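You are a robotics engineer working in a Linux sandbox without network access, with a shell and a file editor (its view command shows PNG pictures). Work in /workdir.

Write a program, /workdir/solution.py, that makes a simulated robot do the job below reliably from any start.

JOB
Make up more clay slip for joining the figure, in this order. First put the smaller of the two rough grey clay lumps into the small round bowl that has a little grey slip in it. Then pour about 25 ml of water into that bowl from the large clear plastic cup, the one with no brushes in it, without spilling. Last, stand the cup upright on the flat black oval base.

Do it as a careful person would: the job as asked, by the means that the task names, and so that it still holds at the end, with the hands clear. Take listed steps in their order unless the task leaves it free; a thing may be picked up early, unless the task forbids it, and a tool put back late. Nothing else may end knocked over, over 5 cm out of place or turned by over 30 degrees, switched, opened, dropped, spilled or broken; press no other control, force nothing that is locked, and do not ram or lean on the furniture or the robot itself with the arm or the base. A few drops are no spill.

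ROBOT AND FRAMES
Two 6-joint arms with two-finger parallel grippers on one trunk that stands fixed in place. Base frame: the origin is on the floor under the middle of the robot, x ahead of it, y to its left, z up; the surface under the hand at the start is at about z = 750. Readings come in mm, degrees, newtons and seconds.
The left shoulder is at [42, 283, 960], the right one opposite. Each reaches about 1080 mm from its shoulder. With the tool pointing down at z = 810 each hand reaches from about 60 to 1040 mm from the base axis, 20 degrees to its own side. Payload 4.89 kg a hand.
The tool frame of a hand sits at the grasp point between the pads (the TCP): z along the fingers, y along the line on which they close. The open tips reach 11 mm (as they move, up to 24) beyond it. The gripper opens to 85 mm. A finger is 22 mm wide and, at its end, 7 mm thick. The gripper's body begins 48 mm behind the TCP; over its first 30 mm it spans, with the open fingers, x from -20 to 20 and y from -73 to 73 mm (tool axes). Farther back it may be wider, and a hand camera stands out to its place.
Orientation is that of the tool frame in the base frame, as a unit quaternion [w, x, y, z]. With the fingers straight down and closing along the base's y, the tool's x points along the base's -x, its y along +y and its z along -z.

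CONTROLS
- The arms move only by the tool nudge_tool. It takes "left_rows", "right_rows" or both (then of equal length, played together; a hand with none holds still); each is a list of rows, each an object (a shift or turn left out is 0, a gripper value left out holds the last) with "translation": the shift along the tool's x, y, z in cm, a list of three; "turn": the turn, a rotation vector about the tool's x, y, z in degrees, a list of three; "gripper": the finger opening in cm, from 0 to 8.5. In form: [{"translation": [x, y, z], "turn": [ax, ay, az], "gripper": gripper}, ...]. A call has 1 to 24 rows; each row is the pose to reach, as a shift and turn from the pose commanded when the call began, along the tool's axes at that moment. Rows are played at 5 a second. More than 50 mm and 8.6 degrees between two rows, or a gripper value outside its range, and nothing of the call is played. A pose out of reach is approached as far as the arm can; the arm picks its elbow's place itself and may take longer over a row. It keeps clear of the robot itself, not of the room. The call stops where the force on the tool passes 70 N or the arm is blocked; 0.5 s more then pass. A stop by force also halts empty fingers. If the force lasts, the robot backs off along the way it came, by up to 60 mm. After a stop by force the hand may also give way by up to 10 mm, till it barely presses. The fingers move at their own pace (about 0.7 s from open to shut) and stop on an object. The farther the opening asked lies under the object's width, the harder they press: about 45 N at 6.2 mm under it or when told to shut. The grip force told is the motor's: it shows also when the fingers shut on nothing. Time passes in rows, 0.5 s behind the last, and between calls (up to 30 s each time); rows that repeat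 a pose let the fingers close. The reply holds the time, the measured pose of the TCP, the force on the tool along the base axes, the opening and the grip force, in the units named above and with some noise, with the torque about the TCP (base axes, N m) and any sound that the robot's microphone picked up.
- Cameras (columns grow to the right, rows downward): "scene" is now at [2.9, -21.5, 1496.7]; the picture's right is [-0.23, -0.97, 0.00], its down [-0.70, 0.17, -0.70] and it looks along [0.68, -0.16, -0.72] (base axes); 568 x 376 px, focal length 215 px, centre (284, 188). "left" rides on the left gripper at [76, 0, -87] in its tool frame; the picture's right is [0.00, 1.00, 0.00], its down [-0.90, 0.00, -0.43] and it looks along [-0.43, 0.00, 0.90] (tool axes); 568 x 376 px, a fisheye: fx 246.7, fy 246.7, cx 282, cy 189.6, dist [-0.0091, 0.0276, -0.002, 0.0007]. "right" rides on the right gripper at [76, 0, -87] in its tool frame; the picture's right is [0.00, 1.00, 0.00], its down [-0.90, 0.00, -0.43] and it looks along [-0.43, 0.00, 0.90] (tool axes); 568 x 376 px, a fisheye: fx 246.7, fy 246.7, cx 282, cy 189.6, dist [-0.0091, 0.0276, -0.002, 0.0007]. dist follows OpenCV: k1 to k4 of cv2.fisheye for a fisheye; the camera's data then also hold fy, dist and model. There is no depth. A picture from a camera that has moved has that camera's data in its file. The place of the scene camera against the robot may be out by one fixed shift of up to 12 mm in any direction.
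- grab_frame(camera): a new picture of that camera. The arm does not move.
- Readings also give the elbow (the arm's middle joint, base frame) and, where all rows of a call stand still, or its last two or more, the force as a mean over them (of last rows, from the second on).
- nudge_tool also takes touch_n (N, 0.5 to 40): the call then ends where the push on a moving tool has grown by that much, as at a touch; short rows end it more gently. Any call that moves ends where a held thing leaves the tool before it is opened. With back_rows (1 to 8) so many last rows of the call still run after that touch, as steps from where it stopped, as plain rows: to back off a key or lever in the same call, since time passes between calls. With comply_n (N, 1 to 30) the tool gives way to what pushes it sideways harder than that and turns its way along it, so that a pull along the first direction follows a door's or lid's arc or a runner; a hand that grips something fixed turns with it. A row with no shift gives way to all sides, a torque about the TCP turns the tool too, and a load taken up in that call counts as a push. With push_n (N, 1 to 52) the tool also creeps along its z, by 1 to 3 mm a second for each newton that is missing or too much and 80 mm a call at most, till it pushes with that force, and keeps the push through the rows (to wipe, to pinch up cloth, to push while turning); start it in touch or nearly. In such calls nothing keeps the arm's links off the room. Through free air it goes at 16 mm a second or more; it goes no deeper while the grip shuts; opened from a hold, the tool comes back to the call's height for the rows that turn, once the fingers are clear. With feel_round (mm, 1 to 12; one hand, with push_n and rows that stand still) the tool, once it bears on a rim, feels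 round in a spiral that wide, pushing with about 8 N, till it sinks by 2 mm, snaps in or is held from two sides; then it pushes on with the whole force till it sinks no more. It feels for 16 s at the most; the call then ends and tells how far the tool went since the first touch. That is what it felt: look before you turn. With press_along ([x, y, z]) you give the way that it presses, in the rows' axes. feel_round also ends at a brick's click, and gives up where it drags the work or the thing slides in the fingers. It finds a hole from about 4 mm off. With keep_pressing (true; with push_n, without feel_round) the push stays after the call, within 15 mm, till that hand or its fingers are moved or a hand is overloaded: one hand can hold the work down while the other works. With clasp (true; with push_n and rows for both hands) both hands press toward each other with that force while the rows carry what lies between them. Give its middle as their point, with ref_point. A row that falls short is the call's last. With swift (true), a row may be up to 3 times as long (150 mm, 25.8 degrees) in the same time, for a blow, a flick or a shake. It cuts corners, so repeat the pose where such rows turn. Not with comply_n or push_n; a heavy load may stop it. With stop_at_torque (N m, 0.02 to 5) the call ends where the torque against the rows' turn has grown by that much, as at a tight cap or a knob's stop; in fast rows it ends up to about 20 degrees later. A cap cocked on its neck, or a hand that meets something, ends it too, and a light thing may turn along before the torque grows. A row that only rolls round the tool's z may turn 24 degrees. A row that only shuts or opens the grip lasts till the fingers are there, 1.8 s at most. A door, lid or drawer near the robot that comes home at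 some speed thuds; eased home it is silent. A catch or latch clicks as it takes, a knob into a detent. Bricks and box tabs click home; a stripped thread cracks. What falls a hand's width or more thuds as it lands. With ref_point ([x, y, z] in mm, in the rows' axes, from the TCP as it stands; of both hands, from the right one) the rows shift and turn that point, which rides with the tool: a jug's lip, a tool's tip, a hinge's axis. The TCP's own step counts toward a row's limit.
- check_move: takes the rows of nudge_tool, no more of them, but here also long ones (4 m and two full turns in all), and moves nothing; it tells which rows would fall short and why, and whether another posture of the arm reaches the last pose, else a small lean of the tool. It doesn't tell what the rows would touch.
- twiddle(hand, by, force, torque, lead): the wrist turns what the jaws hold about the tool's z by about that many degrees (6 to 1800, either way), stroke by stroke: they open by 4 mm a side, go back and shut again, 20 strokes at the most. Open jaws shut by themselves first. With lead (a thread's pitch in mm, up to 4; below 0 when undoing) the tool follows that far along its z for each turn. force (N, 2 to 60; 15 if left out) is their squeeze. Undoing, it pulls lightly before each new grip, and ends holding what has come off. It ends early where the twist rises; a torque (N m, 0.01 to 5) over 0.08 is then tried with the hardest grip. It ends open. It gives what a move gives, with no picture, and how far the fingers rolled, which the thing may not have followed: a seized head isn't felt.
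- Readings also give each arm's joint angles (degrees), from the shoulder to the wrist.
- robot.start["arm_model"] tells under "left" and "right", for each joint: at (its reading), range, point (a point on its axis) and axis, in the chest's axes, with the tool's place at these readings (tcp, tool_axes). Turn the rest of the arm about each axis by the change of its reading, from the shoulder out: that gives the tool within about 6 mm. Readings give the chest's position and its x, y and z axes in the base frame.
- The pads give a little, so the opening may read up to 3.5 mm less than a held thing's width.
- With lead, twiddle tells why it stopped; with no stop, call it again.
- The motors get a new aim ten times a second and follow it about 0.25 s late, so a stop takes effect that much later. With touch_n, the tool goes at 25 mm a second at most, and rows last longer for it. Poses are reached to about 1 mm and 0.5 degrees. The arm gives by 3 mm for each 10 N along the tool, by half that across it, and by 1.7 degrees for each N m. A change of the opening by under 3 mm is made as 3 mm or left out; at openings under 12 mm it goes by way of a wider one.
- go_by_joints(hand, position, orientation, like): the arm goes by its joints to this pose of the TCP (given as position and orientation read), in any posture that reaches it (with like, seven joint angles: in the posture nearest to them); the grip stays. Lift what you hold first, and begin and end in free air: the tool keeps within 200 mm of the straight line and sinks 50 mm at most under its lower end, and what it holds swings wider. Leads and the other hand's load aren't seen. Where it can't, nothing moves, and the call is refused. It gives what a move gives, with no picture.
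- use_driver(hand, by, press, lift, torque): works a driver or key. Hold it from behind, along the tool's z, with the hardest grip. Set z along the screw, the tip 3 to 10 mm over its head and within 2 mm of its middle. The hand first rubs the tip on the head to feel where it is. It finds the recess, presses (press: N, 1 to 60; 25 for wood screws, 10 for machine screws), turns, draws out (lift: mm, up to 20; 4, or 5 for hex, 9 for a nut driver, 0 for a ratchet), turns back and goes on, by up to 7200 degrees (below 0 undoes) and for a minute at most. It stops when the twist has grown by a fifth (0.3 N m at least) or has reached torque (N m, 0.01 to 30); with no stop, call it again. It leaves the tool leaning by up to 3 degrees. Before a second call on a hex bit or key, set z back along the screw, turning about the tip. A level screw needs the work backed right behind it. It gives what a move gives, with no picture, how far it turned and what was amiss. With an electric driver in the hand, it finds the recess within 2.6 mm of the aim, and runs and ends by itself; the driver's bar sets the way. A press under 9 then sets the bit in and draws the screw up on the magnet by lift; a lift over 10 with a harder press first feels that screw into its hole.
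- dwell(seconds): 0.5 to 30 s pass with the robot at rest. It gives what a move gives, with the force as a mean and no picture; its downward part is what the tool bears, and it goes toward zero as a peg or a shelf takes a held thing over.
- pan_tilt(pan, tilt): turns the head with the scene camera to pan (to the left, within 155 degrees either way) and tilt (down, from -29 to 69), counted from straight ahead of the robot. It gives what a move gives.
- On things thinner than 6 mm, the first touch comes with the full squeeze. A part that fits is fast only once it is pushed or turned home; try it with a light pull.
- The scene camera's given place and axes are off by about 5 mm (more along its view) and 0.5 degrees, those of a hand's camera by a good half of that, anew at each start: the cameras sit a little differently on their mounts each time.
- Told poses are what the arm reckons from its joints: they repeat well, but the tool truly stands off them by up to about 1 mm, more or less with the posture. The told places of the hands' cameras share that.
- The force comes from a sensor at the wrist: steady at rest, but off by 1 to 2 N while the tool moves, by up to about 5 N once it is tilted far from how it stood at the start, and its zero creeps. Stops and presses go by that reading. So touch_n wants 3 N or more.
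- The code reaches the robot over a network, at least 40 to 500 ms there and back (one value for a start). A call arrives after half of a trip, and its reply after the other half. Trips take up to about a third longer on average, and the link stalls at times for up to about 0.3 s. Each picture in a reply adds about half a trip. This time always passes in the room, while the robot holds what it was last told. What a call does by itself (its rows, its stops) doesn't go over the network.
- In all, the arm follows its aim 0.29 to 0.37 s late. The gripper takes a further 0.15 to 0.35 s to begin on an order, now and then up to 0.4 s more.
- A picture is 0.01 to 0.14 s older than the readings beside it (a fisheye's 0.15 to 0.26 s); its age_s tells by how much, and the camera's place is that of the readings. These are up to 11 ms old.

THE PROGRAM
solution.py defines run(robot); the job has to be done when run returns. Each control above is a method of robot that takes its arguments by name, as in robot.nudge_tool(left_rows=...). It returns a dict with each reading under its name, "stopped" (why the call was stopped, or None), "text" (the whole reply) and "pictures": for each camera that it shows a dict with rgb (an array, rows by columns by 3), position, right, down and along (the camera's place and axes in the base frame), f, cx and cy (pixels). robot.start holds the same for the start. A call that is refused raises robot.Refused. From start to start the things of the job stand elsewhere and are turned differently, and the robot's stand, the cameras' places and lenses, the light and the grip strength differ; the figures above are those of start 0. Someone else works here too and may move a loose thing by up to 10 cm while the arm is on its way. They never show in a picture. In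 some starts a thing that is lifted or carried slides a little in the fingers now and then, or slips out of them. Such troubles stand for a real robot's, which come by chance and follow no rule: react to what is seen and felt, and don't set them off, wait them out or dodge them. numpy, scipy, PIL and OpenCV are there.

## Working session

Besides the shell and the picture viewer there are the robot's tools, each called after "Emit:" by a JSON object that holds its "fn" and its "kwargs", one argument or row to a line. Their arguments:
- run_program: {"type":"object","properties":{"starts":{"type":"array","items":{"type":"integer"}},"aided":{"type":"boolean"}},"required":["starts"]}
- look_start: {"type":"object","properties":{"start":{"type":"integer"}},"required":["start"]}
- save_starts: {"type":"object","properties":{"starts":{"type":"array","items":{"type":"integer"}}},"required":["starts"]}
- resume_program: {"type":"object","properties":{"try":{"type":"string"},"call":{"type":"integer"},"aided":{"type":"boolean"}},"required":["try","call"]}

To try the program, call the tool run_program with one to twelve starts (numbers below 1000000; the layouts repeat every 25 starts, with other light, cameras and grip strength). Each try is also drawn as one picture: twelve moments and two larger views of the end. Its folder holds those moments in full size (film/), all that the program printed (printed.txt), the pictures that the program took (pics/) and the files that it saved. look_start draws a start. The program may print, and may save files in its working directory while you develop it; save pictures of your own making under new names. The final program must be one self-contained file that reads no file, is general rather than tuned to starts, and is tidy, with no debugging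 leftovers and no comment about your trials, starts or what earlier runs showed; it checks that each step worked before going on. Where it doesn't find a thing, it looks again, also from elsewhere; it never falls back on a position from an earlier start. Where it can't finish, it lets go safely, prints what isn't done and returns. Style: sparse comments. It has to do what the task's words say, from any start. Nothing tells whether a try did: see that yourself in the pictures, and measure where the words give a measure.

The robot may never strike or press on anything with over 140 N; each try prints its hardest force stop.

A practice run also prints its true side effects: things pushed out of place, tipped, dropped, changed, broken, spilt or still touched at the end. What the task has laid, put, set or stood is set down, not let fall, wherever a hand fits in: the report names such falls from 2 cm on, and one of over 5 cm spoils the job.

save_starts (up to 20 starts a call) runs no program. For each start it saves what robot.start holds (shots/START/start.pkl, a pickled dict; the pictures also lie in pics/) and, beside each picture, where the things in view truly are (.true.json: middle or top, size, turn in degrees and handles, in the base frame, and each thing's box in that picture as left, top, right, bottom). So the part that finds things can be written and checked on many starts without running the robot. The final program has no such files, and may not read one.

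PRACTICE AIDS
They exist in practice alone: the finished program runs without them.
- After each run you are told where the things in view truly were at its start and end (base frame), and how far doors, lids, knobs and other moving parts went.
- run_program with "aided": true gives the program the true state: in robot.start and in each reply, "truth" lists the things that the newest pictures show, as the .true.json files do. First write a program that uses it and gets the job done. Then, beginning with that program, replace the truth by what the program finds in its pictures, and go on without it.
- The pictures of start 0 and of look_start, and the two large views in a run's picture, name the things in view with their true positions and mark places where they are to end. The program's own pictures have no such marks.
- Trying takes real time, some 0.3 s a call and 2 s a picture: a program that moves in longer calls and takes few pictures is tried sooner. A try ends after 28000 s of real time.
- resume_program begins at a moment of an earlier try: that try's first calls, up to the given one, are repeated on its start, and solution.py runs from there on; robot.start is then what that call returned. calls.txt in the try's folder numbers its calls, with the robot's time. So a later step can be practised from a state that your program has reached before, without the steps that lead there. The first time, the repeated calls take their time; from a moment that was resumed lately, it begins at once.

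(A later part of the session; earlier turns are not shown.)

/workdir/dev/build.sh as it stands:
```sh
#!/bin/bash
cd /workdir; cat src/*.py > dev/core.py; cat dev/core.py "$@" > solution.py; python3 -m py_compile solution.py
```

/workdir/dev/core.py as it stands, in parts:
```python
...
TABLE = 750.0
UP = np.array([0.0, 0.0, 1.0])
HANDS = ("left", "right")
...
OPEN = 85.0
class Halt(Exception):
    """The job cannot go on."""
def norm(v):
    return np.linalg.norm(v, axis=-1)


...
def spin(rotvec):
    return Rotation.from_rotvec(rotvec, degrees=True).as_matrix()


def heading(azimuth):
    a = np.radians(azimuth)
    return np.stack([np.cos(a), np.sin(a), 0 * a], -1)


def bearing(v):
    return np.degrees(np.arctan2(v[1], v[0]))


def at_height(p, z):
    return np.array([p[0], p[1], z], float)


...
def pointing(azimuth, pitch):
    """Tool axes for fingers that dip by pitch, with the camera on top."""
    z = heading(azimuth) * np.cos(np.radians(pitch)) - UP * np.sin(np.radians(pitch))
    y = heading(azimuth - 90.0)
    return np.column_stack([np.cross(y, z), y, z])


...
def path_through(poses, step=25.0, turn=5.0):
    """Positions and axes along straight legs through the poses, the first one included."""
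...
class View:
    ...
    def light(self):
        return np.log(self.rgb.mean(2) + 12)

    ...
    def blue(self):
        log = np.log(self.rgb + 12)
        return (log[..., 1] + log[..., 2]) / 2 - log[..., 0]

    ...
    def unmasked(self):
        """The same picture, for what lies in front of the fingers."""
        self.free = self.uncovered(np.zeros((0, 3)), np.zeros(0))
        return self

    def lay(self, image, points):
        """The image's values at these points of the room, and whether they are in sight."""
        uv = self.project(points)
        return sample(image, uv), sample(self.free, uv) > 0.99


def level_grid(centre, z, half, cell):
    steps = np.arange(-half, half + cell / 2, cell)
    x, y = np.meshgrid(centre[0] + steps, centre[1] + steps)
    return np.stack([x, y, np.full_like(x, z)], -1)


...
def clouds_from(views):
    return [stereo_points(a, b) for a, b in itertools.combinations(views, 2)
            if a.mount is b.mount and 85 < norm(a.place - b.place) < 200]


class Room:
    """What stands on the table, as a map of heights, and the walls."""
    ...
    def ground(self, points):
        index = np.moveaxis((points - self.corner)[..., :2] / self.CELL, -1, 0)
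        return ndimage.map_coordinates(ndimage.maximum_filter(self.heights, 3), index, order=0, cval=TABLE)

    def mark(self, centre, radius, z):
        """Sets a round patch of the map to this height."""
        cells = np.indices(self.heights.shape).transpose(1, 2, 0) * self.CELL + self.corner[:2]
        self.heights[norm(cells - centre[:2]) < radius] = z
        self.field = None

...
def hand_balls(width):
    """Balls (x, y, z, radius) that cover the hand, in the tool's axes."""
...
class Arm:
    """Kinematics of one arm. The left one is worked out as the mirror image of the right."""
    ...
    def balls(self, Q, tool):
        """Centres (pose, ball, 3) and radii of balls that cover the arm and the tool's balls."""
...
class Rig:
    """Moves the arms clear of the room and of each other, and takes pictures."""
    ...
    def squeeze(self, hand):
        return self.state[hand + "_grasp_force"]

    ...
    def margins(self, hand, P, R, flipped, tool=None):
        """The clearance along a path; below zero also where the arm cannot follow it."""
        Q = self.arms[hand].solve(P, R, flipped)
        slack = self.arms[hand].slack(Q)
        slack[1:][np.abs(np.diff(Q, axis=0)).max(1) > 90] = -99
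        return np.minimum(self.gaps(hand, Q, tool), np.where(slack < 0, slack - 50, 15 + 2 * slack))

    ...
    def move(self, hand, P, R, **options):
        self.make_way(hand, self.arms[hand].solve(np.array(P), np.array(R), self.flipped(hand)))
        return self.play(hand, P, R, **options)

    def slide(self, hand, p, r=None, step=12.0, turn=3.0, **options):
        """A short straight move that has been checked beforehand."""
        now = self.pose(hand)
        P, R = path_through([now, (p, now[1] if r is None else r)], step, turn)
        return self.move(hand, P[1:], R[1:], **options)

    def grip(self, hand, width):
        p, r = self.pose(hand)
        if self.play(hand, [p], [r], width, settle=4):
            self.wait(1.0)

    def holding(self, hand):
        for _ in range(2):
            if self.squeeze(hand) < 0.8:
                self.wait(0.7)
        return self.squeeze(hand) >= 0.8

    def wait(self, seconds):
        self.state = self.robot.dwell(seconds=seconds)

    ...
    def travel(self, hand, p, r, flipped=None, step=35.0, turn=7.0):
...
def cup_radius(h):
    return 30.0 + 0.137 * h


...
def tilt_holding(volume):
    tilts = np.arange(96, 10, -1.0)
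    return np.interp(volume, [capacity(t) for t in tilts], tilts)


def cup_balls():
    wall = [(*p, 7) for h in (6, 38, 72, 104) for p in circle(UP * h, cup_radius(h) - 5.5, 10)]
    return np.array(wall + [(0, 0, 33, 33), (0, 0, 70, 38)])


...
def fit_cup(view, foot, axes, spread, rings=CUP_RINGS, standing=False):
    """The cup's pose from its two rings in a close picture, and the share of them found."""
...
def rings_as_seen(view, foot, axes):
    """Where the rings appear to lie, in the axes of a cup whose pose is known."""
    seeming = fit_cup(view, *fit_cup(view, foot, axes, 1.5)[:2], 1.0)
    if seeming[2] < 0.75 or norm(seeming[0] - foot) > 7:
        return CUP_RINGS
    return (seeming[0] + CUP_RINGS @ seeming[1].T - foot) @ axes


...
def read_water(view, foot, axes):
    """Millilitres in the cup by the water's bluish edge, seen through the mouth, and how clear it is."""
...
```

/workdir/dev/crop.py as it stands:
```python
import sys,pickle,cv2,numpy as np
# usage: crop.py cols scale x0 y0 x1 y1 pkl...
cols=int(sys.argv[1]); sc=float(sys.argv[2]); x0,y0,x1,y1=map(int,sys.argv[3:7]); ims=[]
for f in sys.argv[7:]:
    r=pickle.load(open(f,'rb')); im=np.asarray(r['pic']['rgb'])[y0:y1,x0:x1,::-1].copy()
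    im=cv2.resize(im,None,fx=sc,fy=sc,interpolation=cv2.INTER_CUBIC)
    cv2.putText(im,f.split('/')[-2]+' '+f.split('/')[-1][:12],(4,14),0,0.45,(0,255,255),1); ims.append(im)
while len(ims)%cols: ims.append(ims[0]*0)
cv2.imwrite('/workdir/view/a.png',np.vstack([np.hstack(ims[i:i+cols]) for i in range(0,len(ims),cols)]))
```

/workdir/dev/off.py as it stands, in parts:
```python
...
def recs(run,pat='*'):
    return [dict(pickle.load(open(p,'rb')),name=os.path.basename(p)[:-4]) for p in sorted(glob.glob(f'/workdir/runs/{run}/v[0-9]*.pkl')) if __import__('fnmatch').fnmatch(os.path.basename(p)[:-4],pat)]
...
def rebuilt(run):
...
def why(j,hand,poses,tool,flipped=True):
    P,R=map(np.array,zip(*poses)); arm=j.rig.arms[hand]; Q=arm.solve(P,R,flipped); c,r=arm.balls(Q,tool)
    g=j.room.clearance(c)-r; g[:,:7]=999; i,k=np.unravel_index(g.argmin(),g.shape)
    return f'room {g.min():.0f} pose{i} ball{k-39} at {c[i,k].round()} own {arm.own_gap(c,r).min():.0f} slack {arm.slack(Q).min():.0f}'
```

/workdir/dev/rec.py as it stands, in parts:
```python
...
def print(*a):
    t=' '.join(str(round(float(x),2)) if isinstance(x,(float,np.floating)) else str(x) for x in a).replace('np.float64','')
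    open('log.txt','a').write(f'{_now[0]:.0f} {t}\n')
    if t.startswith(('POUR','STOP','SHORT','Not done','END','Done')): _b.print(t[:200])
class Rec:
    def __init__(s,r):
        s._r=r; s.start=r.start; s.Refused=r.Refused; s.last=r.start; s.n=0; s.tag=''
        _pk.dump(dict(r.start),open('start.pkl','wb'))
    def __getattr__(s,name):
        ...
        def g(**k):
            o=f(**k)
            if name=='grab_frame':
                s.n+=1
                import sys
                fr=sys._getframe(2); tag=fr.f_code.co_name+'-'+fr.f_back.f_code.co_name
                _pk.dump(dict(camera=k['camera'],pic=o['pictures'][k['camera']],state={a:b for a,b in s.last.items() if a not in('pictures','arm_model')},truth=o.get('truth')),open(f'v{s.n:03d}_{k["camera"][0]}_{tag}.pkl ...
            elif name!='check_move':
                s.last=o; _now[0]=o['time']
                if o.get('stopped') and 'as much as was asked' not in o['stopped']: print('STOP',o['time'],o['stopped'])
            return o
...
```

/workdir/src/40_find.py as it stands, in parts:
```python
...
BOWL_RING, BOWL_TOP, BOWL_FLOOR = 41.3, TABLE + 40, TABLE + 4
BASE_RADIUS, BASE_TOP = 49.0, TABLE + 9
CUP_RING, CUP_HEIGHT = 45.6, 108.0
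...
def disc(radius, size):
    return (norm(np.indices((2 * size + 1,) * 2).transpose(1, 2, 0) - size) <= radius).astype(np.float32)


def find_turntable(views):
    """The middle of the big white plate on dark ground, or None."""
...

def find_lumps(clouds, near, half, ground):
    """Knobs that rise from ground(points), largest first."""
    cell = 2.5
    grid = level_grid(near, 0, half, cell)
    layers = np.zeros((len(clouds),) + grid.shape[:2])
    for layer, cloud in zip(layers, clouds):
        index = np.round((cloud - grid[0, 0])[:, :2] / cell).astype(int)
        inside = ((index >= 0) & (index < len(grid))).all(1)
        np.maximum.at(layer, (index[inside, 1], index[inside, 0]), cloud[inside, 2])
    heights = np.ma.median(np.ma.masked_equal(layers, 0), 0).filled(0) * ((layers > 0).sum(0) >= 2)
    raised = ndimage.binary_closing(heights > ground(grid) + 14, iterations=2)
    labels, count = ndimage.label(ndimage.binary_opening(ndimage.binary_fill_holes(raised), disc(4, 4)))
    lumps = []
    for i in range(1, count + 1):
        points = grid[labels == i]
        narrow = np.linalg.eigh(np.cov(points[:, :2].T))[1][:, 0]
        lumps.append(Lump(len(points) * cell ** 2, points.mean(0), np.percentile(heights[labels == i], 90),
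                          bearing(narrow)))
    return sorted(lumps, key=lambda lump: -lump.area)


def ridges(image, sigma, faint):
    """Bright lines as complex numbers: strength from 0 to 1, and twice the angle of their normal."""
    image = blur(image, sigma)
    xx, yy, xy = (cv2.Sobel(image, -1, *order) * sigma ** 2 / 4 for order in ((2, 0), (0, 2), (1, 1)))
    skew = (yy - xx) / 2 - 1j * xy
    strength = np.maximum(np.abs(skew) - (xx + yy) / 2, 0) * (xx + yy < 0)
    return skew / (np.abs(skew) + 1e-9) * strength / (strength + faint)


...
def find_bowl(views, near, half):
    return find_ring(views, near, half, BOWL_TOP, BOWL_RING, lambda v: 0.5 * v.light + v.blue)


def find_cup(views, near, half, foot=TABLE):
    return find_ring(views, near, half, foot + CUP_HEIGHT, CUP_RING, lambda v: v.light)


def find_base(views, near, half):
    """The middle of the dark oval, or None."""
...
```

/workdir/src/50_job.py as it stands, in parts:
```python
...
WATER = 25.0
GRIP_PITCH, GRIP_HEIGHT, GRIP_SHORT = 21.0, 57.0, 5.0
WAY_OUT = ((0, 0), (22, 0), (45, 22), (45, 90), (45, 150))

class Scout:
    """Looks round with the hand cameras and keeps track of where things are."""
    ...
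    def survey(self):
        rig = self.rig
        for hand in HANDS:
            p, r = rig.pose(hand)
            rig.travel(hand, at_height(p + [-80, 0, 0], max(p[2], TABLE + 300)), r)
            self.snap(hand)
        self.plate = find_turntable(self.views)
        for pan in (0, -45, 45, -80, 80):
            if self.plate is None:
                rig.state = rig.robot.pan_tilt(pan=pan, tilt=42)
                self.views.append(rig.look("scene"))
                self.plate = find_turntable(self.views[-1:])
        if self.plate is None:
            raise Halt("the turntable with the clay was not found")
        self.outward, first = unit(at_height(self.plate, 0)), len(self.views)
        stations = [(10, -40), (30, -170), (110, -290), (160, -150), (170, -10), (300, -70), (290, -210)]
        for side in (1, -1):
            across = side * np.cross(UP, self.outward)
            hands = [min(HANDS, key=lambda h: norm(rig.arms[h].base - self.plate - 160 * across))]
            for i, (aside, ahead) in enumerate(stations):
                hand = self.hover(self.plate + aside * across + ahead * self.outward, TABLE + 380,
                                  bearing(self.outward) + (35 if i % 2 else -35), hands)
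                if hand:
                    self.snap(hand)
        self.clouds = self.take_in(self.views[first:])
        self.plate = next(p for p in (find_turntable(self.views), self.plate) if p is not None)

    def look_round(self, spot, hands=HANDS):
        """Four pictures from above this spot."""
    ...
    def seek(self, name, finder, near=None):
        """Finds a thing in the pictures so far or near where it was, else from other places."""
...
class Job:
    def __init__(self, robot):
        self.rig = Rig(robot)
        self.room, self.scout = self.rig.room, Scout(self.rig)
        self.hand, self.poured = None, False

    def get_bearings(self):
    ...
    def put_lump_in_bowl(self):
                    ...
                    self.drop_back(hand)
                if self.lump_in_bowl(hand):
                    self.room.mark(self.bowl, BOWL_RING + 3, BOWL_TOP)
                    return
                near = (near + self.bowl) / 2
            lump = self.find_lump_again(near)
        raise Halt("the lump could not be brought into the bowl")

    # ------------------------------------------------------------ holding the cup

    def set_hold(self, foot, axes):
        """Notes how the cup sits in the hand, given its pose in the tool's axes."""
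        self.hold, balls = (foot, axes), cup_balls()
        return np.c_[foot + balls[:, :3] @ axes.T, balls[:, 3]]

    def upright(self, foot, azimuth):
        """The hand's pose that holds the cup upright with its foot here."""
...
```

View /workdir/view/a.png

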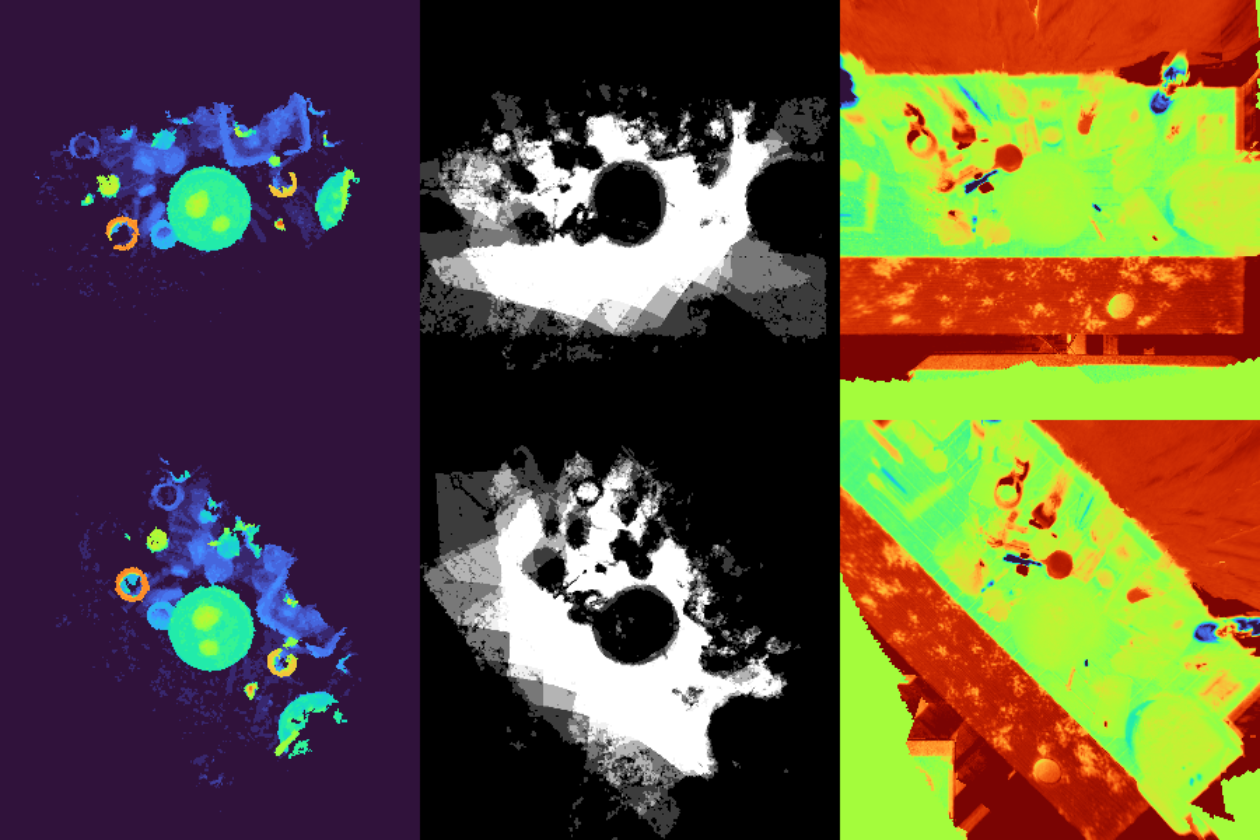

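```bash
cd /workdir; python3 - <<'E'
s=open('src/50_job.py').read()
i=s.index('    # ------------------------------------------------------------ holding the cup')
open('src/50_job.py','w').write(s[:i])
s=open('src/50_job.py').read()
s=s.replace('''        self.plate = next(p for p in (find_turntable(self.views), self.plate) if p is not None)
''','''        self.plate = next(p for p in (find_turntable(self.views), self.plate) if p is not None)
        self.bare = find_bare_wood(self.views[first:], self.clouds, self.plate)
''')
s=s.replace('''        self.hand, self.poured = None, False
''','''        self.hand, self.poured = None, 0.0
''')
open('src/50_job.py','w').write(s)
s=open('src/40_find.py').read()
s=s.replace('''def ridges(''','''def find_bare_wood(views, clouds, near):
    """Spots with nothing but the brown table top round them."""
    cell = 6.0
    grid = level_grid(near, TABLE, 540, cell)
    level = sum(top_view([cloud[np.abs(cloud[:, 2] - TABLE) < 3]], grid, cell)[0] > 0 for cloud in clouds)
    white = [np.median(v.blue[v.light > np.percentile(v.light[v.free > 0], 92)]) for v in views]
    tones, seen = zip(*[v.lay(v.blue - w, grid) for v, w in zip(views, white)])
    brown = np.ma.median(np.ma.array(tones, mask=~np.array(seen)), 0).filled(0) < -0.12
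    patch = disc(55 / cell, 10)
    share = cv2.filter2D((brown & (level >= 1)).astype(np.float32), -1, patch / patch.sum())
    return grid[::5, ::5][share[::5, ::5] > 0.9]


def ridges(''')
s=s.replace('''def find_lumps(clouds, near, half, ground):
    """Knobs that rise from ground(points), largest first."""
    cell = 2.5
    grid = level_grid(near, 0, half, cell)
    layers = np.zeros((len(clouds),) + grid.shape[:2])
    for layer, cloud in zip(layers, clouds):
        index = np.round((cloud - grid[0, 0])[:, :2] / cell).astype(int)
        inside = ((index >= 0) & (index < len(grid))).all(1)
        np.maximum.at(layer, (index[inside, 1], index[inside, 0]), cloud[inside, 2])
''','''def top_view(clouds, grid, cell):
    """For each cloud, the height of its highest point in each cell of the grid, or 0."""
    layers = np.zeros((len(clouds),) + grid.shape[:2])
    for layer, cloud in zip(layers, clouds):
        index = np.round((cloud - grid[0, 0])[:, :2] / cell).astype(int)
        inside = ((index >= 0) & (index < len(grid))).all(1)
        np.maximum.at(layer, (index[inside, 1], index[inside, 0]), cloud[inside, 2])
    return layers


def find_lumps(clouds, near, half, ground):
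    """Knobs that rise from ground(points), largest first."""
    cell = 2.5
    grid = level_grid(near, 0, half, cell)
    layers = top_view(clouds, grid, cell)
''')
open('src/40_find.py','w').write(s)
E
cat > src/55_cupjob.py <<'E'
    # ------------------------------------------------------------ holding the cup

    def set_hold(self, foot, axes):
        """Notes how the cup sits in the hand, given its pose in the tool's axes. Returns its balls."""
        self.hold, balls = (foot, axes), cup_balls()
        return np.c_[foot + balls[:, :3] @ axes.T, balls[:, 3]]

    def upright(self, foot, azimuth):
        """The hand's pose that holds the cup upright with its foot here."""
        r = pointing(azimuth, GRIP_PITCH)
        r = spin(np.degrees(np.cross(r @ self.hold[1][:, 2], UP))) @ r
        return foot - r @ self.hold[0], r

    def least_margin(self, hand, poses, tool=None):
        return self.rig.margins(hand, *map(np.array, zip(*poses)), True, tool).min()

    @staticmethod
    def way_out(p, r):
        """The poses by which the open hand leaves the cup."""
        return [(p - back * r[:, 2] + up * UP, r) for back, up in WAY_OUT]

    def plan_grasp(self, foot, shunned):
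        """The hand and azimuth with most room to take the cup, pour from it and stand it."""
        loaded, options = np.vstack([hand_balls(74), self.set_hold(*GOOD_HOLD)]), []
        for hand in HANDS:
            later = self.plan_stand(hand, self.base, loaded)[0]
            if not self.enough_water():
                later = min(later, self.plan_pour(hand, loaded)[0])
            natural = bearing(foot - self.rig.arms[hand].base)
            for azimuth in natural + np.arange(-120, 121, 3):
                p, r = self.upright(foot, azimuth)
                poses = self.way_out(p, r) + [(p + up * UP, r) for up in (50, 100, 150)]
                room = min(self.least_margin(hand, poses, hand_balls(OPEN)), 30) - abs(azimuth - natural) / 40
                room -= sum(8 * max(0, 1 - norm(heading(azimuth) - heading(a)) / 0.25) for a in shunned)
                options.append((room + min(later - 5, 0), hand, azimuth))
        rating, hand, azimuth = max(options)
        print("grasp", round(rating, 1), hand, round(azimuth), np.round(max(o for o in options if o[1] != hand)[::2]))  # dbg
        if rating < -6:
            raise Halt("no room to take the cup and pour from it")
        return hand, azimuth

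    def reach_cup(self, hand, foot, azimuth):
        """Brings the open fingers round the cup. Returns its foot, or None if they did not get there."""
        rig = self.rig
        if rig.width(hand) < OPEN - 1:
            rig.grip(hand, OPEN)
        rig.travel(hand, *self.way_out(*self.upright(foot, azimuth))[-1], True)
        for leg in (3, 2, 1, 0):
            poses = self.way_out(*self.upright(foot, azimuth))
            touched = rig.slide(hand, *poses[leg], **({"touch_n": 4} if leg < 3 else {}))
            view = rig.look(hand).unmasked()
            seen, axes, share = fit_cup(view, foot, spin(UP * azimuth), 3.0, standing=True)
            print("reach", leg, bool(touched), seen - foot, round(share, 2))  # dbg
            if touched or share < 0.6 or norm(seen - foot) > (3.5, 3.5, 6, 10)[leg]:
                for pose in poses[leg + 1:]:
                    rig.slide(hand, *pose, step=8)
                return None
            foot = at_height(seen, foot[2])
        self.rings = rings_as_seen(view, foot, axes)
        return foot

    def squeeze_cup(self, hand, foot):
        """Closes on the thin cup firmly enough to hold it, and no more."""
        width = 2 * cup_radius(self.rig.pose(hand)[0][2] - foot[2]) - 1.9
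        for _ in range(5):
            self.rig.grip(hand, width)
            force = self.rig.squeeze(hand)
            print("squeeze", width, self.rig.width(hand), force)  # dbg
            if force > 3.3:
                return True
            self.rig.grip(hand, OPEN)
            width -= min((5 - force) / 2.8, 1.6)
        return False

    def lift_cup(self, hand, foot, azimuth):
        """Grips the cup and lifts it a little. False if it has not come along."""
        rig = self.rig
        if not self.squeeze_cup(hand, foot):
            return False
        p, r = rig.pose(hand)
        rig.load[hand] = self.set_hold((foot - p) @ r, r.T @ spin(UP * azimuth))
        self.hand, self.seat = hand, self.hold
        rig.slide(hand, p + UP * 20, r, step=4)
        if rig.holding(hand):
            self.watch_cup()
            if not self.has_slid() or self.enough_water():
                rig.slide(hand, p + UP * 150, r)
                return True
        rig.slide(hand, p, r, step=3, touch_n=3.5)
        return False

    def take_cup(self, level=TABLE, look=True):
        shunned = []
        for _ in range(7):
            near = self.cup
            if look:
                self.cup = self.scout.seek("clear cup", lambda *where: find_cup(*where, level), near)
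            for spot in (near, self.cup):
                self.room.mark(spot, CUP_RING + 10, TABLE)
            if norm((self.cup - near)[:2]) > 8:
                shunned = []
            hand, azimuth = self.plan_grasp(at_height(self.cup, level), shunned)
            foot = self.reach_cup(hand, at_height(self.cup, level), azimuth)
            look = foot is None
            if foot is None:
                shunned.append(azimuth)
            elif self.lift_cup(hand, foot, azimuth):
                return
            else:
                self.open_on_cup(hand)
        raise Halt("the cup could not be taken")

    def open_on_cup(self, hand):
        rig = self.rig
        p, r = rig.pose(hand)
        self.cup = p + r @ self.hold[0] + CUP_HEIGHT * UP
        rig.grip(hand, OPEN)
        rig.load[hand], self.hand = np.zeros((0, 4)), None
        P, R = path_through(self.way_out(p, r), 8)
        rig.move(hand, P[1:], R[1:])

    def watch_cup(self):
        """Looks how the cup sits in the fingers now. Returns the picture and the cup's pose."""
        rig, hand = self.rig, self.hand
        for spread in (2.0, 4.0, 7.0):
            if not rig.holding(hand):
                raise Halt("the cup slipped out of the fingers")
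            view, (p, r) = rig.look(hand).unmasked(), rig.pose(hand)
            foot, axes, share = fit_cup(view, p + r @ self.hold[0], r @ self.hold[1], spread, self.rings)
            foot, axes, share = fit_cup(view, foot, axes, 1.0, self.rings)
            r0 = pointing(0, GRIP_PITCH) @ r.T  # dbg
            print("  watch", round(share, 2), (r0 @ (foot - p)).round(1), (r0 @ axes[:, 2] * 57.3).round(1)[:2], rig.width(hand), rig.squeeze(hand))  # dbg
            if share > 0.75:
                rig.load[hand] = self.set_hold((foot - p) @ r, r.T @ axes)
                break
        return view, p + r @ self.hold[0], r @ self.hold[1]

    def has_slid(self):
        tops = [foot + CUP_HEIGHT * axes[:, 2] for foot, axes in (self.hold, self.seat)]
        return max(norm(self.hold[0] - self.seat[0]), norm(tops[0] - tops[1])) > 7

    def carry_cup(self, p, r):
        self.rig.travel(self.hand, p, r, step=25, turn=6)

    def look_past_cup(self, name, finder, near):
        """Finds a thing near where it was, with the cup held to one side of it."""
        rig, hand = self.rig, self.hand
        here, axes = rig.pose(hand)
        for height in (70, 130, 200):
            eye = TABLE + height + 160 - near[2]
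            poses = [self.upright(at_height(near, TABLE + height) - heading(a) * (0.61 * eye - 59)
                                  + heading(a + side) * 1.12 * eye, a)
                     for a in bearing(axes[:, 2]) + np.arange(-120, 121, 20) for side in (-90, 90)]
            poses = [pose for pose in poses if self.least_margin(hand, [pose]) > 20]
            poses.sort(key=lambda pose: norm(pose[0] - here) + 100 * norm(pose[1][:, 2] - axes[:, 2]))
            for pose in poses[:1] + poses[len(poses) // 2:][:1]:
                self.carry_cup(*pose)
                self.watch_cup()
                found = finder([rig.look(hand)], near, 130)
                print("past", name, near, found)  # dbg
                if found is not None:
                    return found
        raise Halt(f"the {name} was not found again")

    # ------------------------------------------------------------ pouring

    def pouring_pose(self, plan, tilt):
        """The cup tipped sideways, with its lip over the bowl."""
        azimuth, side, lift = plan
        way, (p, r) = heading(azimuth + side), self.upright(np.zeros(3), azimuth)
        tipped = spin(np.cross(UP, way) * tilt)
        lip = at_height(self.bowl - way * (LIP_SHORT + 40 * max(0, 1 - tilt / 55)),
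                        BOWL_TOP + lift + np.interp(tilt, [0, 25, 45, 58, 70, 80], [145, 115, 62, 24, 14, 10]))
        return lip + tipped @ (p - way * CUP_RING - UP * CUP_HEIGHT), tipped @ r

    def reading_pose(self, plan, tilt=20):
        """The cup tipped forward, so that the camera looks in on the water."""
        p, r = self.pouring_pose(plan, 0)
        return p + 25 * UP - 20 * heading(plan[0]), spin(heading(plan[0] + 90) * tilt) @ r

    def plan_pour(self, hand, tool=None):
        natural, options = bearing(self.bowl - self.rig.arms[hand].base), []
        for turn, side, lift in itertools.product(range(-90, 91, 10), (-90, -75, -60, 60, 75, 90), (0, 7, 14, 24)):
            plan = natural + turn, side, lift
            poses = [self.reading_pose(plan)] + [self.pouring_pose(plan, t) for t in (0, 25, 45, 58, 65, 72, 80)]
            room = min(self.least_margin(hand, poses, tool), 8)
            options.append((room - (90 - abs(side)) / 12 - lift / 4 - abs(turn) / 60, plan))
        return max(options)

    def measure_water(self, plan):
        readings = []
        for tilt in (20, 14, 8, 17, 11):
            self.rig.slide(self.hand, *self.reading_pose(plan, tilt), settle=5)
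            volume, clear = read_water(*self.watch_cup())
            print("water", tilt, round(volume, 1), round(clear, 2))  # dbg
            if self.has_slid():
                return None
            if clear > 0.2:
                readings.append(volume)
            if len(readings) >= 2 and np.diff(np.sort(readings)).min() < 1.5:
                break
        if not readings:
            raise Halt("the water in the cup could not be seen")
        return np.median(readings)

    def tip(self, plan, start, end, step):
        tilts = np.linspace(start, end, int(abs(end - start) / step) + 2)[1:]
        return self.rig.move(self.hand, *zip(*[self.pouring_pose(plan, t) for t in tilts]))

    def pour_to(self, plan, tilt):
        """Tips the cup this far and back. False if the bowl or the cup had moved and nothing was poured."""
        rig, hand = self.rig, self.hand
        rig.slide(hand, *self.pouring_pose(plan, 0))
        now, ready = 0, True
        for stop in (tilt - 38, tilt - 12):
            ready = not self.tip(plan, now, stop, 3)
            self.watch_cup()
            now, seen = stop, find_bowl([rig.look(hand)], self.bowl, 30)
            print("bowl", stop, self.bowl, seen)  # dbg
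            ready = ready and not self.has_slid() and seen is not None and norm((seen - self.bowl)[:2]) < 7
            if not ready:
                break
            self.bowl = seen
        if ready and not self.tip(plan, now, tilt - 6, 1.0) and not self.tip(plan, tilt - 6, tilt, 0.26):
            now = tilt
            rig.wait(3)
            self.watch_cup()
        self.tip(plan, now, 0, 3)
        return ready

    def enough_water(self):
        return self.poured > WATER - 2.5

    def pour_water(self):
        """Pours in stages, and learns from each how far the cup has to be tipped."""
        plan, full, tilt, extra = None, None, None, 0.0
        for _ in range(24):
            if self.has_slid():
                self.put_cup_aside()
                self.take_cup(look=False)
                plan, tilt = None, None
            if plan is None:
                rating, plan = self.plan_pour(self.hand)
                print("pour plan", rating, plan)  # dbg
                if rating < -10:
                    raise Halt("no room to pour")
                self.carry_cup(*self.pouring_pose(plan, 0))
            left = self.measure_water(plan)
            if left is None:
                continue
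            full = left if full is None else full
            before, self.poured = self.poured, full - left
            print("POUR full", round(full, 1), "poured", round(self.poured, 1), "tilt", tilt, "extra", tilt and round(tilt - tilt_holding(left), 1))  # dbg
            if self.enough_water():
                return
            if tilt is not None:
                extra = tilt - tilt_holding(left) if self.poured > before + 2 else extra + 0.8
            tilt = tilt_holding(full - (WATER if self.poured > 3 else 0.6 * WATER)) + extra
            if not self.pour_to(plan, tilt):
                tilt = None
                if not self.has_slid():
                    self.room.mark(self.bowl, BOWL_RING + 5, TABLE)
                    self.bowl = self.look_past_cup("slip bowl", find_bowl, self.bowl)
                    self.room.mark(self.bowl, BOWL_RING + 3, BOWL_TOP)
                    plan = None
        raise Halt(f"only {self.poured:.0f} ml of water were poured")

    # ------------------------------------------------------------ standing the cup

    def plan_stand(self, hand, foot, tool=None):
        natural, options = bearing(foot - self.rig.arms[hand].base), []
        for turn in range(-140, 141, 7):
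            p, r = self.upright(foot, natural + turn)
            room = min(self.least_margin(hand, self.way_out(p, r), hand_balls(OPEN)),
                       self.least_margin(hand, [(p + up * UP, r) for up in (35, 120)], tool), 25)
            options.append((room - abs(turn) / 40, natural + turn))
        return max(options)

    def set_cup_down(self, foot):
        rig, hand = self.rig, self.hand
        rating, azimuth = self.plan_stand(hand, foot)
        print("stand", foot, rating, azimuth)  # dbg
        if rating < -3:
            raise Halt("no room to stand the cup")
        self.carry_cup(*self.upright(foot + 45 * UP, azimuth))
        self.watch_cup()
        rig.slide(hand, *self.upright(foot + 14 * UP, azimuth), step=6)
        self.watch_cup()
        touched = rig.slide(hand, *self.upright(foot - 14 * UP, azimuth), step=1.5, touch_n=3.5)
        p, r = rig.pose(hand)
        print("down", bool(touched), p + r @ self.hold[0] - foot, rig.state[hand + "_contact_force"], rig.squeeze(hand))  # dbg
        self.open_on_cup(hand)

    def put_cup_aside(self):
        """Stands the cup on the nearest bare wood where the hand has room."""
        here = self.rig.pose(self.hand)[0]
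        spots = sorted((spot for spot in self.scout.bare if norm(spot - self.base) > 190),
                       key=lambda spot: norm(spot - here))
        if not spots:
            raise Halt("no bare spot to put the cup down")
        self.set_cup_down(max(spots[:24:2], key=lambda spot: min(self.plan_stand(self.hand, spot)[0], 15)))

    def stand_cup(self):
        for _ in range(3):
            self.base = self.look_past_cup("oval base", find_base, self.base)
            self.set_cup_down(self.base)
            views = self.scout.look_round(self.cup)
            print("END", self.base, find_cup(views, self.cup, 150, BASE_TOP), find_base(views, self.base, 150))  # dbg
            return


E
python3 - <<'E'
s=open('/workdir/src/50_job.py').read()
s=s.replace('''WAY_OUT =''','''GOOD_HOLD = pointing(0, GRIP_PITCH).T @ (-UP * GRIP_HEIGHT) + [0, 0, GRIP_SHORT], pointing(0, GRIP_PITCH).T
LIP_SHORT = 8.0
WAY_OUT =''')
open('/workdir/src/50_job.py','w').write(s)
s=open('/workdir/dev/rec.py').read()
s=s.replace("s.n=0; s.tag=''","s.n=0; s.calls=0")
s=s.replace("            o=f(**k)\n","            s.calls+=1; o=f(**k)\n")
s+='''
def save(j,name):
    d={k:v for k,v in j.__dict__.items() if k not in('rig','room','scout','lump')}
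    sc={k:getattr(j.scout,k) for k in('plate','outward','bare')}
    _pk.dump(dict(job=d,scout=sc,mounts=j.rig.mounts,load=j.rig.load,room={k:getattr(j.room,k) for k in('walls','heights','corner')},calls=j.rig.robot.calls,arms={h:a.__dict__ for h,a in j.rig.arms.items()},state={a:b for a,b in j.rig.state.items() if a!='pictures'}),open(f'ck_{name}.pkl','wb'))
    print('checkpoint',name,j.rig.robot.calls)
def load(robot,path):
    d=_pk.load(open(path,'rb'))
    j=Job.__new__(Job); j.__dict__.update(d['job'])
    rig=Rig.__new__(Rig); rig.robot=robot; rig.state=d['state']; rig.room=Room(); rig.room.__dict__.update(d['room']); rig.room.field=None
    rig.arms={}
    for h in HANDS: rig.arms[h]=Arm.__new__(Arm); rig.arms[h].__dict__.update(d['arms'][h])
    rig.mounts=d['mounts']; rig.load=d['load']
    sc=Scout.__new__(Scout); sc.rig=rig; sc.room=rig.room; sc.views=[]; sc.pairs=[]; sc.__dict__.update(d['scout'])
    j.rig,j.room,j.scout=rig,rig.room,sc
    if robot is not None:
        rig.wait(0.5); walls=rig.room.walls
        globals()['find_walls']=lambda p:walls; globals()['calibrate']=lambda *a:None
    return j
'''
open('/workdir/dev/rec.py','w').write(s)
E
cat > dev/e7.py <<'E'
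def run(robot):
    j=Job(Rec(robot))
    j.get_bearings(); save(j,'a')
    j.put_lump_in_bowl(); save(j,'b')
    j.take_cup(); save(j,'c')
    j.pour_water(); save(j,'d')
    j.stand_cup(); print('Done')
E
bash dev/build.sh dev/rec.py dev/e7.py
cat > dev/t21.py <<'E'
from off import *
for run in ('014_start2','014_start11'):
    j=rebuilt(run)
    sc=j.scout; n=len(recs(run,'*snap-survey*'))+3
    b=find_bare_wood(sc.views[5:n],clouds_from(sc.views[5:n]),sc.plate); print(len(b),b.min(0),b.max(0))
    loaded=np.vstack([hand_balls(74), j.set_hold(*GOOD_HOLD)])
    for hand in HANDS:
        t=time.time(); print(hand,j.plan_pour(hand,loaded),time.time()-t)
    hand='right'; nat=bearing(j.bowl-j.rig.arms[hand].base)
    for side in (-90,-75,-60,60,75,90):
        row=[]
        for turn in range(-90,91,10):
            plan=(nat+turn,side,0)
            poses=[j.reading_pose(plan)] + [j.pouring_pose(plan, t) for t in (0, 25, 45, 58, 65, 72, 80)]
            row.append(j.least_margin(hand,poses,loaded))
        print(side,np.round(row).astype(int))
        plan=(nat-90+10*np.argmax(row),side,0); print('   ',round(plan[0]),why(j,hand,[j.reading_pose(plan)] + [j.pouring_pose(plan, t) for t in (0, 25, 45, 58, 65, 72, 80)],loaded))
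E
cd dev; python3 t21.py
```

```text
204 [ 296. -424.  750.] [476. 656. 750.]
left (np.float64(3.673384666442871), (np.float64(15.012617209690196), -60, 0)) 1.031303882598877
right (np.float64(4.890122731526692), (np.float64(42.69652786427459), -60, 0)) 0.6402266025543213
-90 [-149 -149 -149  -66  -66  -66  -66   -9  -10  -10  -11  -10  -50  -61 -149 -149  -66  -66  -66]
    33 room -9 pose4 ball3 at [547. 298. 790.] own 70 slack 0
-75 [-149 -149 -149  -66  -66  -66  -66    2    2    1    1  -13 -149 -149 -149 -149  -66  -66  -66]
    43 room 2 pose4 ball2 at [537. 289. 795.] own 88 slack 30
-60 [-149 -149 -149 -149  -66  -66    6    7    8    6  -66 -149 -149 -149 -149 -149  -66  -66  -66]
    43 room 8 pose6 ball50 at [546. 285. 803.] own 89 slack 27
60 [ -67  -66 -149 -149 -149 -149 -149  -66  -33  -31  -31  -31  -55  -66 -149 -149 -149 -149 -149]
    53 room -31 pose4 ball62 at [629. 189. 813.] own 54 slack 23
75 [ -68  -66 -149 -149 -149  -66  -33  -30  -33  -30  -32  -30  -66  -66 -149 -149 -149 -149 -149]
    53 room -30 pose4 ball62 at [650. 202. 813.] own 67 slack 33
90 [ -67  -69 -149  -66  -53  -33  -31  -31  -31  -30  -33  -58  -66  -66 -149 -149 -149 -149 -149]
    53 room -30 pose4 ball62 at [668. 220. 813.] own 86 slack 29
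210 [   26. -1072.   750.] [ 776. -352.  750.]
left (np.float64(-66.0), (np.float64(-64.00490526615158), 90, 0)) 1.047961950302124
right (np.float64(4.400621732076009), (np.float64(-18.185711574756663), -60, 0)) 0.619086742401123
-90 [-149 -149  -56  -38  -24  -30  -33  -33  -33  -30  -14   -9  -61 -149 -149 -149 -149  -62  -57]
    -8 room -9 pose4 ball3 at [ 595. -672.  790.] own 126 slack 0
-75 [-149 -149  -58  -24  -33  -33  -33  -33  -22   -7    2  -50   -4 -149 -149 -149 -149  -60  -50]
    -18 room 2 pose4 ball2 at [ 598. -664.  795.] own 117 slack 5
-60 [-149 -149  -58  -33  -33  -33  -30  -14    0    6    7    7  -62 -149 -149 -149 -149  -58  -19]
    -18 room 7 pose4 ball0 at [ 589. -669.  796.] own 119 slack 13
60 [ -64 -149 -149 -149 -149   -1    0  -12  -27  -30  -30  -33  -33  -32  -50 -149 -149 -149 -149]
    -58 room 0 pose4 ball32 at [ 532. -746.  803.] own 27 slack 14
75 [-149 -149 -149 -149  -50   -6  -20  -30  -30  -33  -30  -30  -30  -31  -30  -64 -149 -149 -149]
    -68 room -6 pose4 ball32 at [ 531. -756.  809.] own 17 slack 2
90 [-149 -149 -149  -64  -55  -27  -30  -30  -33  -33  -32  -30  -31  -32  -31  -63 -149 -149 -149]
    -68 room -27 pose4 ball62 at [ 526. -753.  813.] own 16 slack 8
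```

Emit:
{"fn": "run_program", "kwargs": {
  "starts": [11,0]
}}

```text
start 11: the program ran to its end; ended at 260 s after 136 calls; force stops 0; side effects: none; picture: runs/023_start11/film.png
truly, at the start (base frame, mm): small clay lump middle [498.0, -891.0, 820.0]; slip bowl middle [615.0, -719.0, 770.0], turned -135.0 degrees; clear water cup middle [447.0, -1151.0, 804.0], turned 173.0 degrees; black oval base middle [65.0, -886.0, 754.0], turned 148.0 degrees; cream plastic smoother middle [645.0, -659.0, 751.0], turned -51.0 degrees; clay-crusted tub middle [725.0, -618.0, 812.0], turned -95.0 degrees; blue paint tube middle [686.0, -725.0, 761.0], turned -81.0 degrees; big clay lump middle [608.0, -880.0, 821.0]; blue ball tool middle [725.0, -684.0, 756.0], turned 131.0 degrees; turntable plate middle [567.0, -898.0, 804.0], turned to -0.0 degrees (shut 0.0, open 360.0); yellow paint pot middle [777.0, -655.0, 764.0], turned -61.0 degrees; white turntable middle [567.0, -898.0, 772.0], turned -135.0 degrees
truly, at the end (base frame, mm): small clay lump middle [613.0, -716.0, 764.0]; slip bowl middle [615.0, -719.0, 770.0], turned -135.0 degrees; clear water cup middle [67.0, -883.0, 813.0], turned 178.0 degrees; black oval base middle [65.0, -886.0, 754.0], turned 148.0 degrees; spray button middle [349.0, -1043.0, 876.0], slid to -0.0 (shut 0.0, open 6.0); clay rabbit charm middle [227.0, -1186.0, 809.0], turned -163.0 degrees; small spray bottle middle [349.0, -1043.0, 807.0], turned -135.0 degrees; paint-stained tissue middle [290.0, -1108.0, 751.0], its own corners [[213.0, -1043.0, 750.0], [190.0, -1116.0, 751.0], [367.0, -1172.0, 751.0], [390.0, -1100.0, 751.0]], 100% lying open; clay cat charm middle [238.0, -1233.0,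 809.0], turned -130.0 degrees; grey tissue middle [289.0, -1127.0, 750.0], its own corners [[191.0, -1071.0, 750.0], [181.0, -1159.0, 750.0], [388.0, -1183.0, 750.0], [398.0, -1096.0, 750.0]], 100% lying open; paint-stained foam tray middle [148.0, -1297.0, 821.0], turned -139.0 degrees; white drying plate middle [203.0, -1273.0, 802.0], turned -135.0 degrees; grey plastic dish middle [203.0, -1273.0, 780.0], turned -135.0 degrees; blue plastic dish middle [203.0, -1273.0, 772.0], turned -135.0 degrees
truly, parts that move: turntable plate turns from 0 (shut) to 360 (open) degrees: -0 at the start, -0.1 to -0 on the way, -0.1 at the end; spray button slides from 0 (shut) to 6 (open) mm: -0 at the start, -0 to -0 on the way, -0 at the end
POUR full 93.2 poured 0.0 tilt None extra None
POUR full 93.2 poured 12.1 tilt 65.34 extra 0.4
POUR full 93.2 poured 27.9 tilt 67.24 extra -0.0
END [  65.04 -882.74  759.  ] [  67.2  -882.73  866.96] None
Done

start 0: the program ran to its end; ended at 324 s after 156 calls; force stops 0; side effects: spilled 4 ml or g; something was spilt; picture: runs/023_start0/film.png
truly, at the start (base frame, mm): small clay lump middle [732.0, 72.0, 820.0]; slip bowl middle [693.0, 276.0, 770.0], turned -90.0 degrees; clear water cup middle [880.0, -148.0, 804.0], turned -142.0 degrees; black oval base middle [499.0, -181.0, 754.0], turned -27.0 degrees; spray button middle [735.0, -141.0, 876.0], slid to -0.0 (shut 0.0, open 6.0); cream plastic smoother middle [672.0, 340.0, 751.0], turned -6.0 degrees; clay-crusted tub middle [700.0, 426.0, 812.0], turned -50.0 degrees; small spray bottle middle [735.0, -141.0, 807.0], turned -90.0 degrees; small split ring middle [713.0, -358.0, 799.0], turned -90.0 degrees; big clay lump middle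 [802.0, 157.0, 821.0]; clay rabbit charm middle [749.0, -328.0, 809.0], turned -118.0 degrees; turntable plate middle [786.0, 115.0, 804.0], turned to -0.0 degrees (shut 0.0, open 360.0); blue paint tube middle [748.0, 322.0, 761.0], turned -36.0 degrees; grey wooden stick middle [775.0, 272.0, 754.0], turned -26.0 degrees; paint-stained tissue middle [738.0, -228.0, 751.0], its own corners [[638.0, -237.0, 750.0], [673.0, -305.0, 751.0], [838.0, -220.0, 751.0], [804.0, -152.0, 751.0]], 100% lying open; grey tissue middle [752.0, -243.0, 750.0], its own corners [[643.0, -273.0, 750.0], [697.0, -342.0, 750.0], [861.0, -213.0, 750.0], [806.0, -144.0, 750.0]], 100% lying open
truly, at the end (base frame, mm): small clay lump middle [697.0, 276.0, 764.0]; slip bowl middle [694.0, 277.0, 770.0], turned -90.0 degrees; clear water cup middle [495.0, -179.0, 813.0], turned -154.0 degrees; black oval base middle [499.0, -181.0, 754.0], turned -27.0 degrees; spray button middle [735.0, -141.0, 876.0], slid to -0.0 (shut 0.0, open 6.0); small spray bottle middle [735.0, -141.0, 807.0], turned -90.0 degrees; clay rabbit charm middle [749.0, -328.0, 809.0], turned -118.0 degrees; small split ring middle [713.0, -358.0, 799.0], turned -90.0 degrees; paint-stained tissue middle [738.0, -228.0, 751.0], its own corners [[638.0, -237.0, 750.0], [673.0, -305.0, 751.0], [838.0, -220.0, 751.0], [804.0, -152.0, 751.0]], 100% lying open; pink smoothing stick middle [719.0, -55.0, 752.0], turned -149.0 degrees; grey tissue middle [752.0, -243.0, 750.0], its own corners [[643.0, -273.0, 750.0], [697.0, -342.0, 750.0], [861.0, -213.0, 750.0], [806.0, -144.0, 750.0]], 100% lying open; clay cat charm middle [790.0, -354.0, 809.0], turned -85.0 degrees; blue hook tool middle [791.0, -56.0, 754.0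], turned -127.0 degrees; clay bear charm middle [842.0, -355.0, 808.0], turned -77.0 degrees; white drying plate middle [794.0, -407.0, 802.0], turned -90.0 degrees; paint-stained foam tray middle [772.0, -462.0, 821.0], turned -94.0 degrees
truly, parts that move: spray button slides from 0 (shut) to 6 (open) mm: -0 at the start, -0 to -0 on the way, -0 at the end; turntable plate turns from 0 (shut) to 360 (open) degrees: -0 at the start, -0.4 to 0.6 on the way, -0.4 at the end
POUR full 90.5 poured 0.0 tilt None extra None
POUR full 90.5 poured 6.1 tilt 65.72 extra 1.3
POUR full 90.5 poured 20.6 tilt 68.51 extra 2.0
POUR full 90.5 poured 26.2 tilt 69.18 extra 1.8
END [ 495.22 -178.16  759.  ] [ 494.35 -177.02  866.92] None
Done
```

```bash
cd /workdir; sed -n '/checkpoint b/,$p' runs/023_start0/log.txt | grep -v reach; sed -n '/checkpoint b/,$p' runs/023_start11/log.txt | grep -v 'reach\|watch'; ls runs/023_start0 | grep pour_to; python3 dev/crop.py 3 2 284 20 568 260 $(ls runs/023_start0/*watch_cup-pour_to* | awk 'NR%3==0')  $(ls runs/023_start11/*watch_cup-pour_to* | awk 'NR%3==0')
```

```text
113 checkpoint b 53
124 grasp 14.4 right 42 [-52. -35.]
150 squeeze 74.16 75.7 5.6
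152   watch 0.9 [  6.4   1.4 -59.4] [-0.3 -0.3] 75.7 5.2
156 checkpoint c 76
156 pour plan 3.25 ((47.74447407160296), -75, 14)
173   watch 1.0 [  7.4   1.3 -59.6] [-0.9 -0.1] 75.7 4.7
173 water 20 90.4 0.38
176   watch 0.99 [  7.7   1.1 -60.1] [-1.1 -0.1] 75.7 4.4
176 water 14 90.6 0.5
176 POUR full 90.5 poured 0.0 tilt None extra None
181   watch 0.92 [  7.8   1.4 -60.3] [-1.1 -0.3] 75.7 4.6
181 bowl 27.72 [693.22 277.   790.  ] [692.34 277.38 790.  ]
185   watch 0.8 [  8.4   3.  -60.3] [-1.6 -1.8] 75.7 5.0
185 bowl 53.72 [692.34 277.38 790.  ] [692.76 276.15 790.  ]
199   watch 0.75 [  8.8   3.5 -59.9] [-2.1 -2. ] 75.7 4.8
208   watch 0.97 [  8.3   1.4 -60.1] [-1.4 -0.2] 75.7 4.6
208 water 20 84.1 0.36
211   watch 0.99 [  8.1   1.1 -59.9] [-1.3 -0.1] 75.7 4.5
211 water 14 84.7 0.48
211 POUR full 90.5 poured 6.1 tilt 65.72 extra 1.3
217   watch 0.9 [  8.1   1.3 -60.5] [-1.5 -0.4] 75.7 4.9
217 bowl 30.51 [692.76 276.15 790.  ] [693.39 276.83 790.  ]
221   watch 0.83 [  8.5   3.6 -59.8] [-1.7 -2.2] 75.7 4.3
221 bowl 56.51 [693.39 276.83 790.  ] [693.04 276.04 790.  ]
235   watch 0.79 [  8.7   4.  -59.6] [-2.1 -2.4] 75.7 4.4
244   watch 0.97 [  8.2   1.3 -59.6] [-1.5 -0.3] 75.7 4.5
244 water 20 70.0 0.3
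247   watch 1.0 [  7.8   1.1 -60.1] [-1.2 -0.2] 75.7 5.1
247 water 14 69.9 0.44
247 POUR full 90.5 poured 20.6 tilt 68.51 extra 2.0
253   watch 0.9 [  8.5   1.  -60.4] [-1.6 -0.3] 75.7 5.2
253 bowl 31.18 [693.04 276.04 790.  ] [693.23 277.05 790.  ]
257   watch 0.82 [  8.6   3.7 -59.6] [-1.8 -2.1] 75.7 4.9
257 bowl 57.18 [693.23 277.05 790.  ] [693.31 276.05 790.  ]
271   watch 0.79 [  8.8   3.5 -59.4] [-2.1 -2.4] 75.7 5.1
281   watch 0.97 [  8.5   1.3 -59.7] [-1.6 -0.4] 75.7 4.5
281 water 20 64.0 0.34
284   watch 1.0 [  8.4   1.4 -60. ] [-1.3 -0.2] 75.7 4.5
284 water 14 64.6 0.42
284 POUR full 90.5 poured 26.2 tilt 69.18 extra 1.8
284 checkpoint d 135
289   watch 1.0 [  6.9   1.4 -60.2] [-1.1 -0.2] 75.7 4.6
289 past oval base [ 498.02 -178.93  759.  ] [ 495.22 -178.16  759.  ]
289 stand [ 495.22 -178.16  759.  ] 25.0 29.06
293   watch 0.92 [  7.3   2.1 -60.2] [-1.1 -0.4] 75.7 4.9
296   watch 0.95 [  6.7   1.7 -59.9] [-0.9 -0.5] 75.7 4.6
300 down True [-0.53 -0.05 -0.94] [-0.5, -1.1, 0.6] 4.7
323 END [ 495.22 -178.16  759.  ] [ 494.35 -177.02  866.92] None
323 Done
107 checkpoint b 53
119 grasp 0.7 right -89 [-137.  -76.]
144 squeeze 74.05 75.6 5.0
149 checkpoint c 76
149 pour plan 4.88 ((-18.157181103774708), -60, 0)
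158 water 20 93.4 0.44
160 water 14 93.0 0.49
160 POUR full 93.2 poured 0.0 tilt None extra None
166 bowl 27.34 [ 614.99 -717.04  790.  ] [ 612.17 -718.04  790.  ]
169 bowl 53.34 [ 612.17 -718.04  790.  ] [ 611.73 -718.69  790.  ]
190 water 20 81.3 0.43
193 water 14 80.9 0.49
193 POUR full 93.2 poured 12.1 tilt 65.34 extra 0.4
198 bowl 29.24 [ 611.73 -718.69  790.  ] [ 612.16 -718.13  790.  ]
201 bowl 55.24 [ 612.16 -718.13  790.  ] [ 611.54 -718.88  790.  ]
222 water 20 65.2 0.36
225 water 14 65.3 0.47
225 POUR full 93.2 poured 27.9 tilt 67.24 extra -0.0
225 checkpoint d 115
229 past oval base [  66.12 -884.9   759.  ] [  65.04 -882.74  759.  ]
229 stand [  65.04 -882.74  759.  ] 24.82 -82.4
239 down True [ 0.04  0.41 -1.36] [-2.7, 2.3, -5.7] 4.7
260 END [  65.04 -882.74  759.  ] [  67.2  -882.73  866.96] None
260 Done
v031_r_watch_cup-pour_to.pkl
v032_r_pour_to-pour_water.pkl
v033_r_watch_cup-pour_to.pkl
v034_r_pour_to-pour_water.pkl
v035_r_watch_cup-pour_to.pkl
v038_r_watch_cup-pour_to.pkl
v039_r_pour_to-pour_water.pkl
v040_r_watch_cup-pour_to.pkl
v041_r_pour_to-pour_water.pkl
v042_r_watch_cup-pour_to.pkl
v045_r_watch_cup-pour_to.pkl
v046_r_pour_to-pour_water.pkl
v047_r_watch_cup-pour_to.pkl
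v048_r_pour_to-pour_water.pkl
v049_r_watch_cup-pour_to.pkl
```

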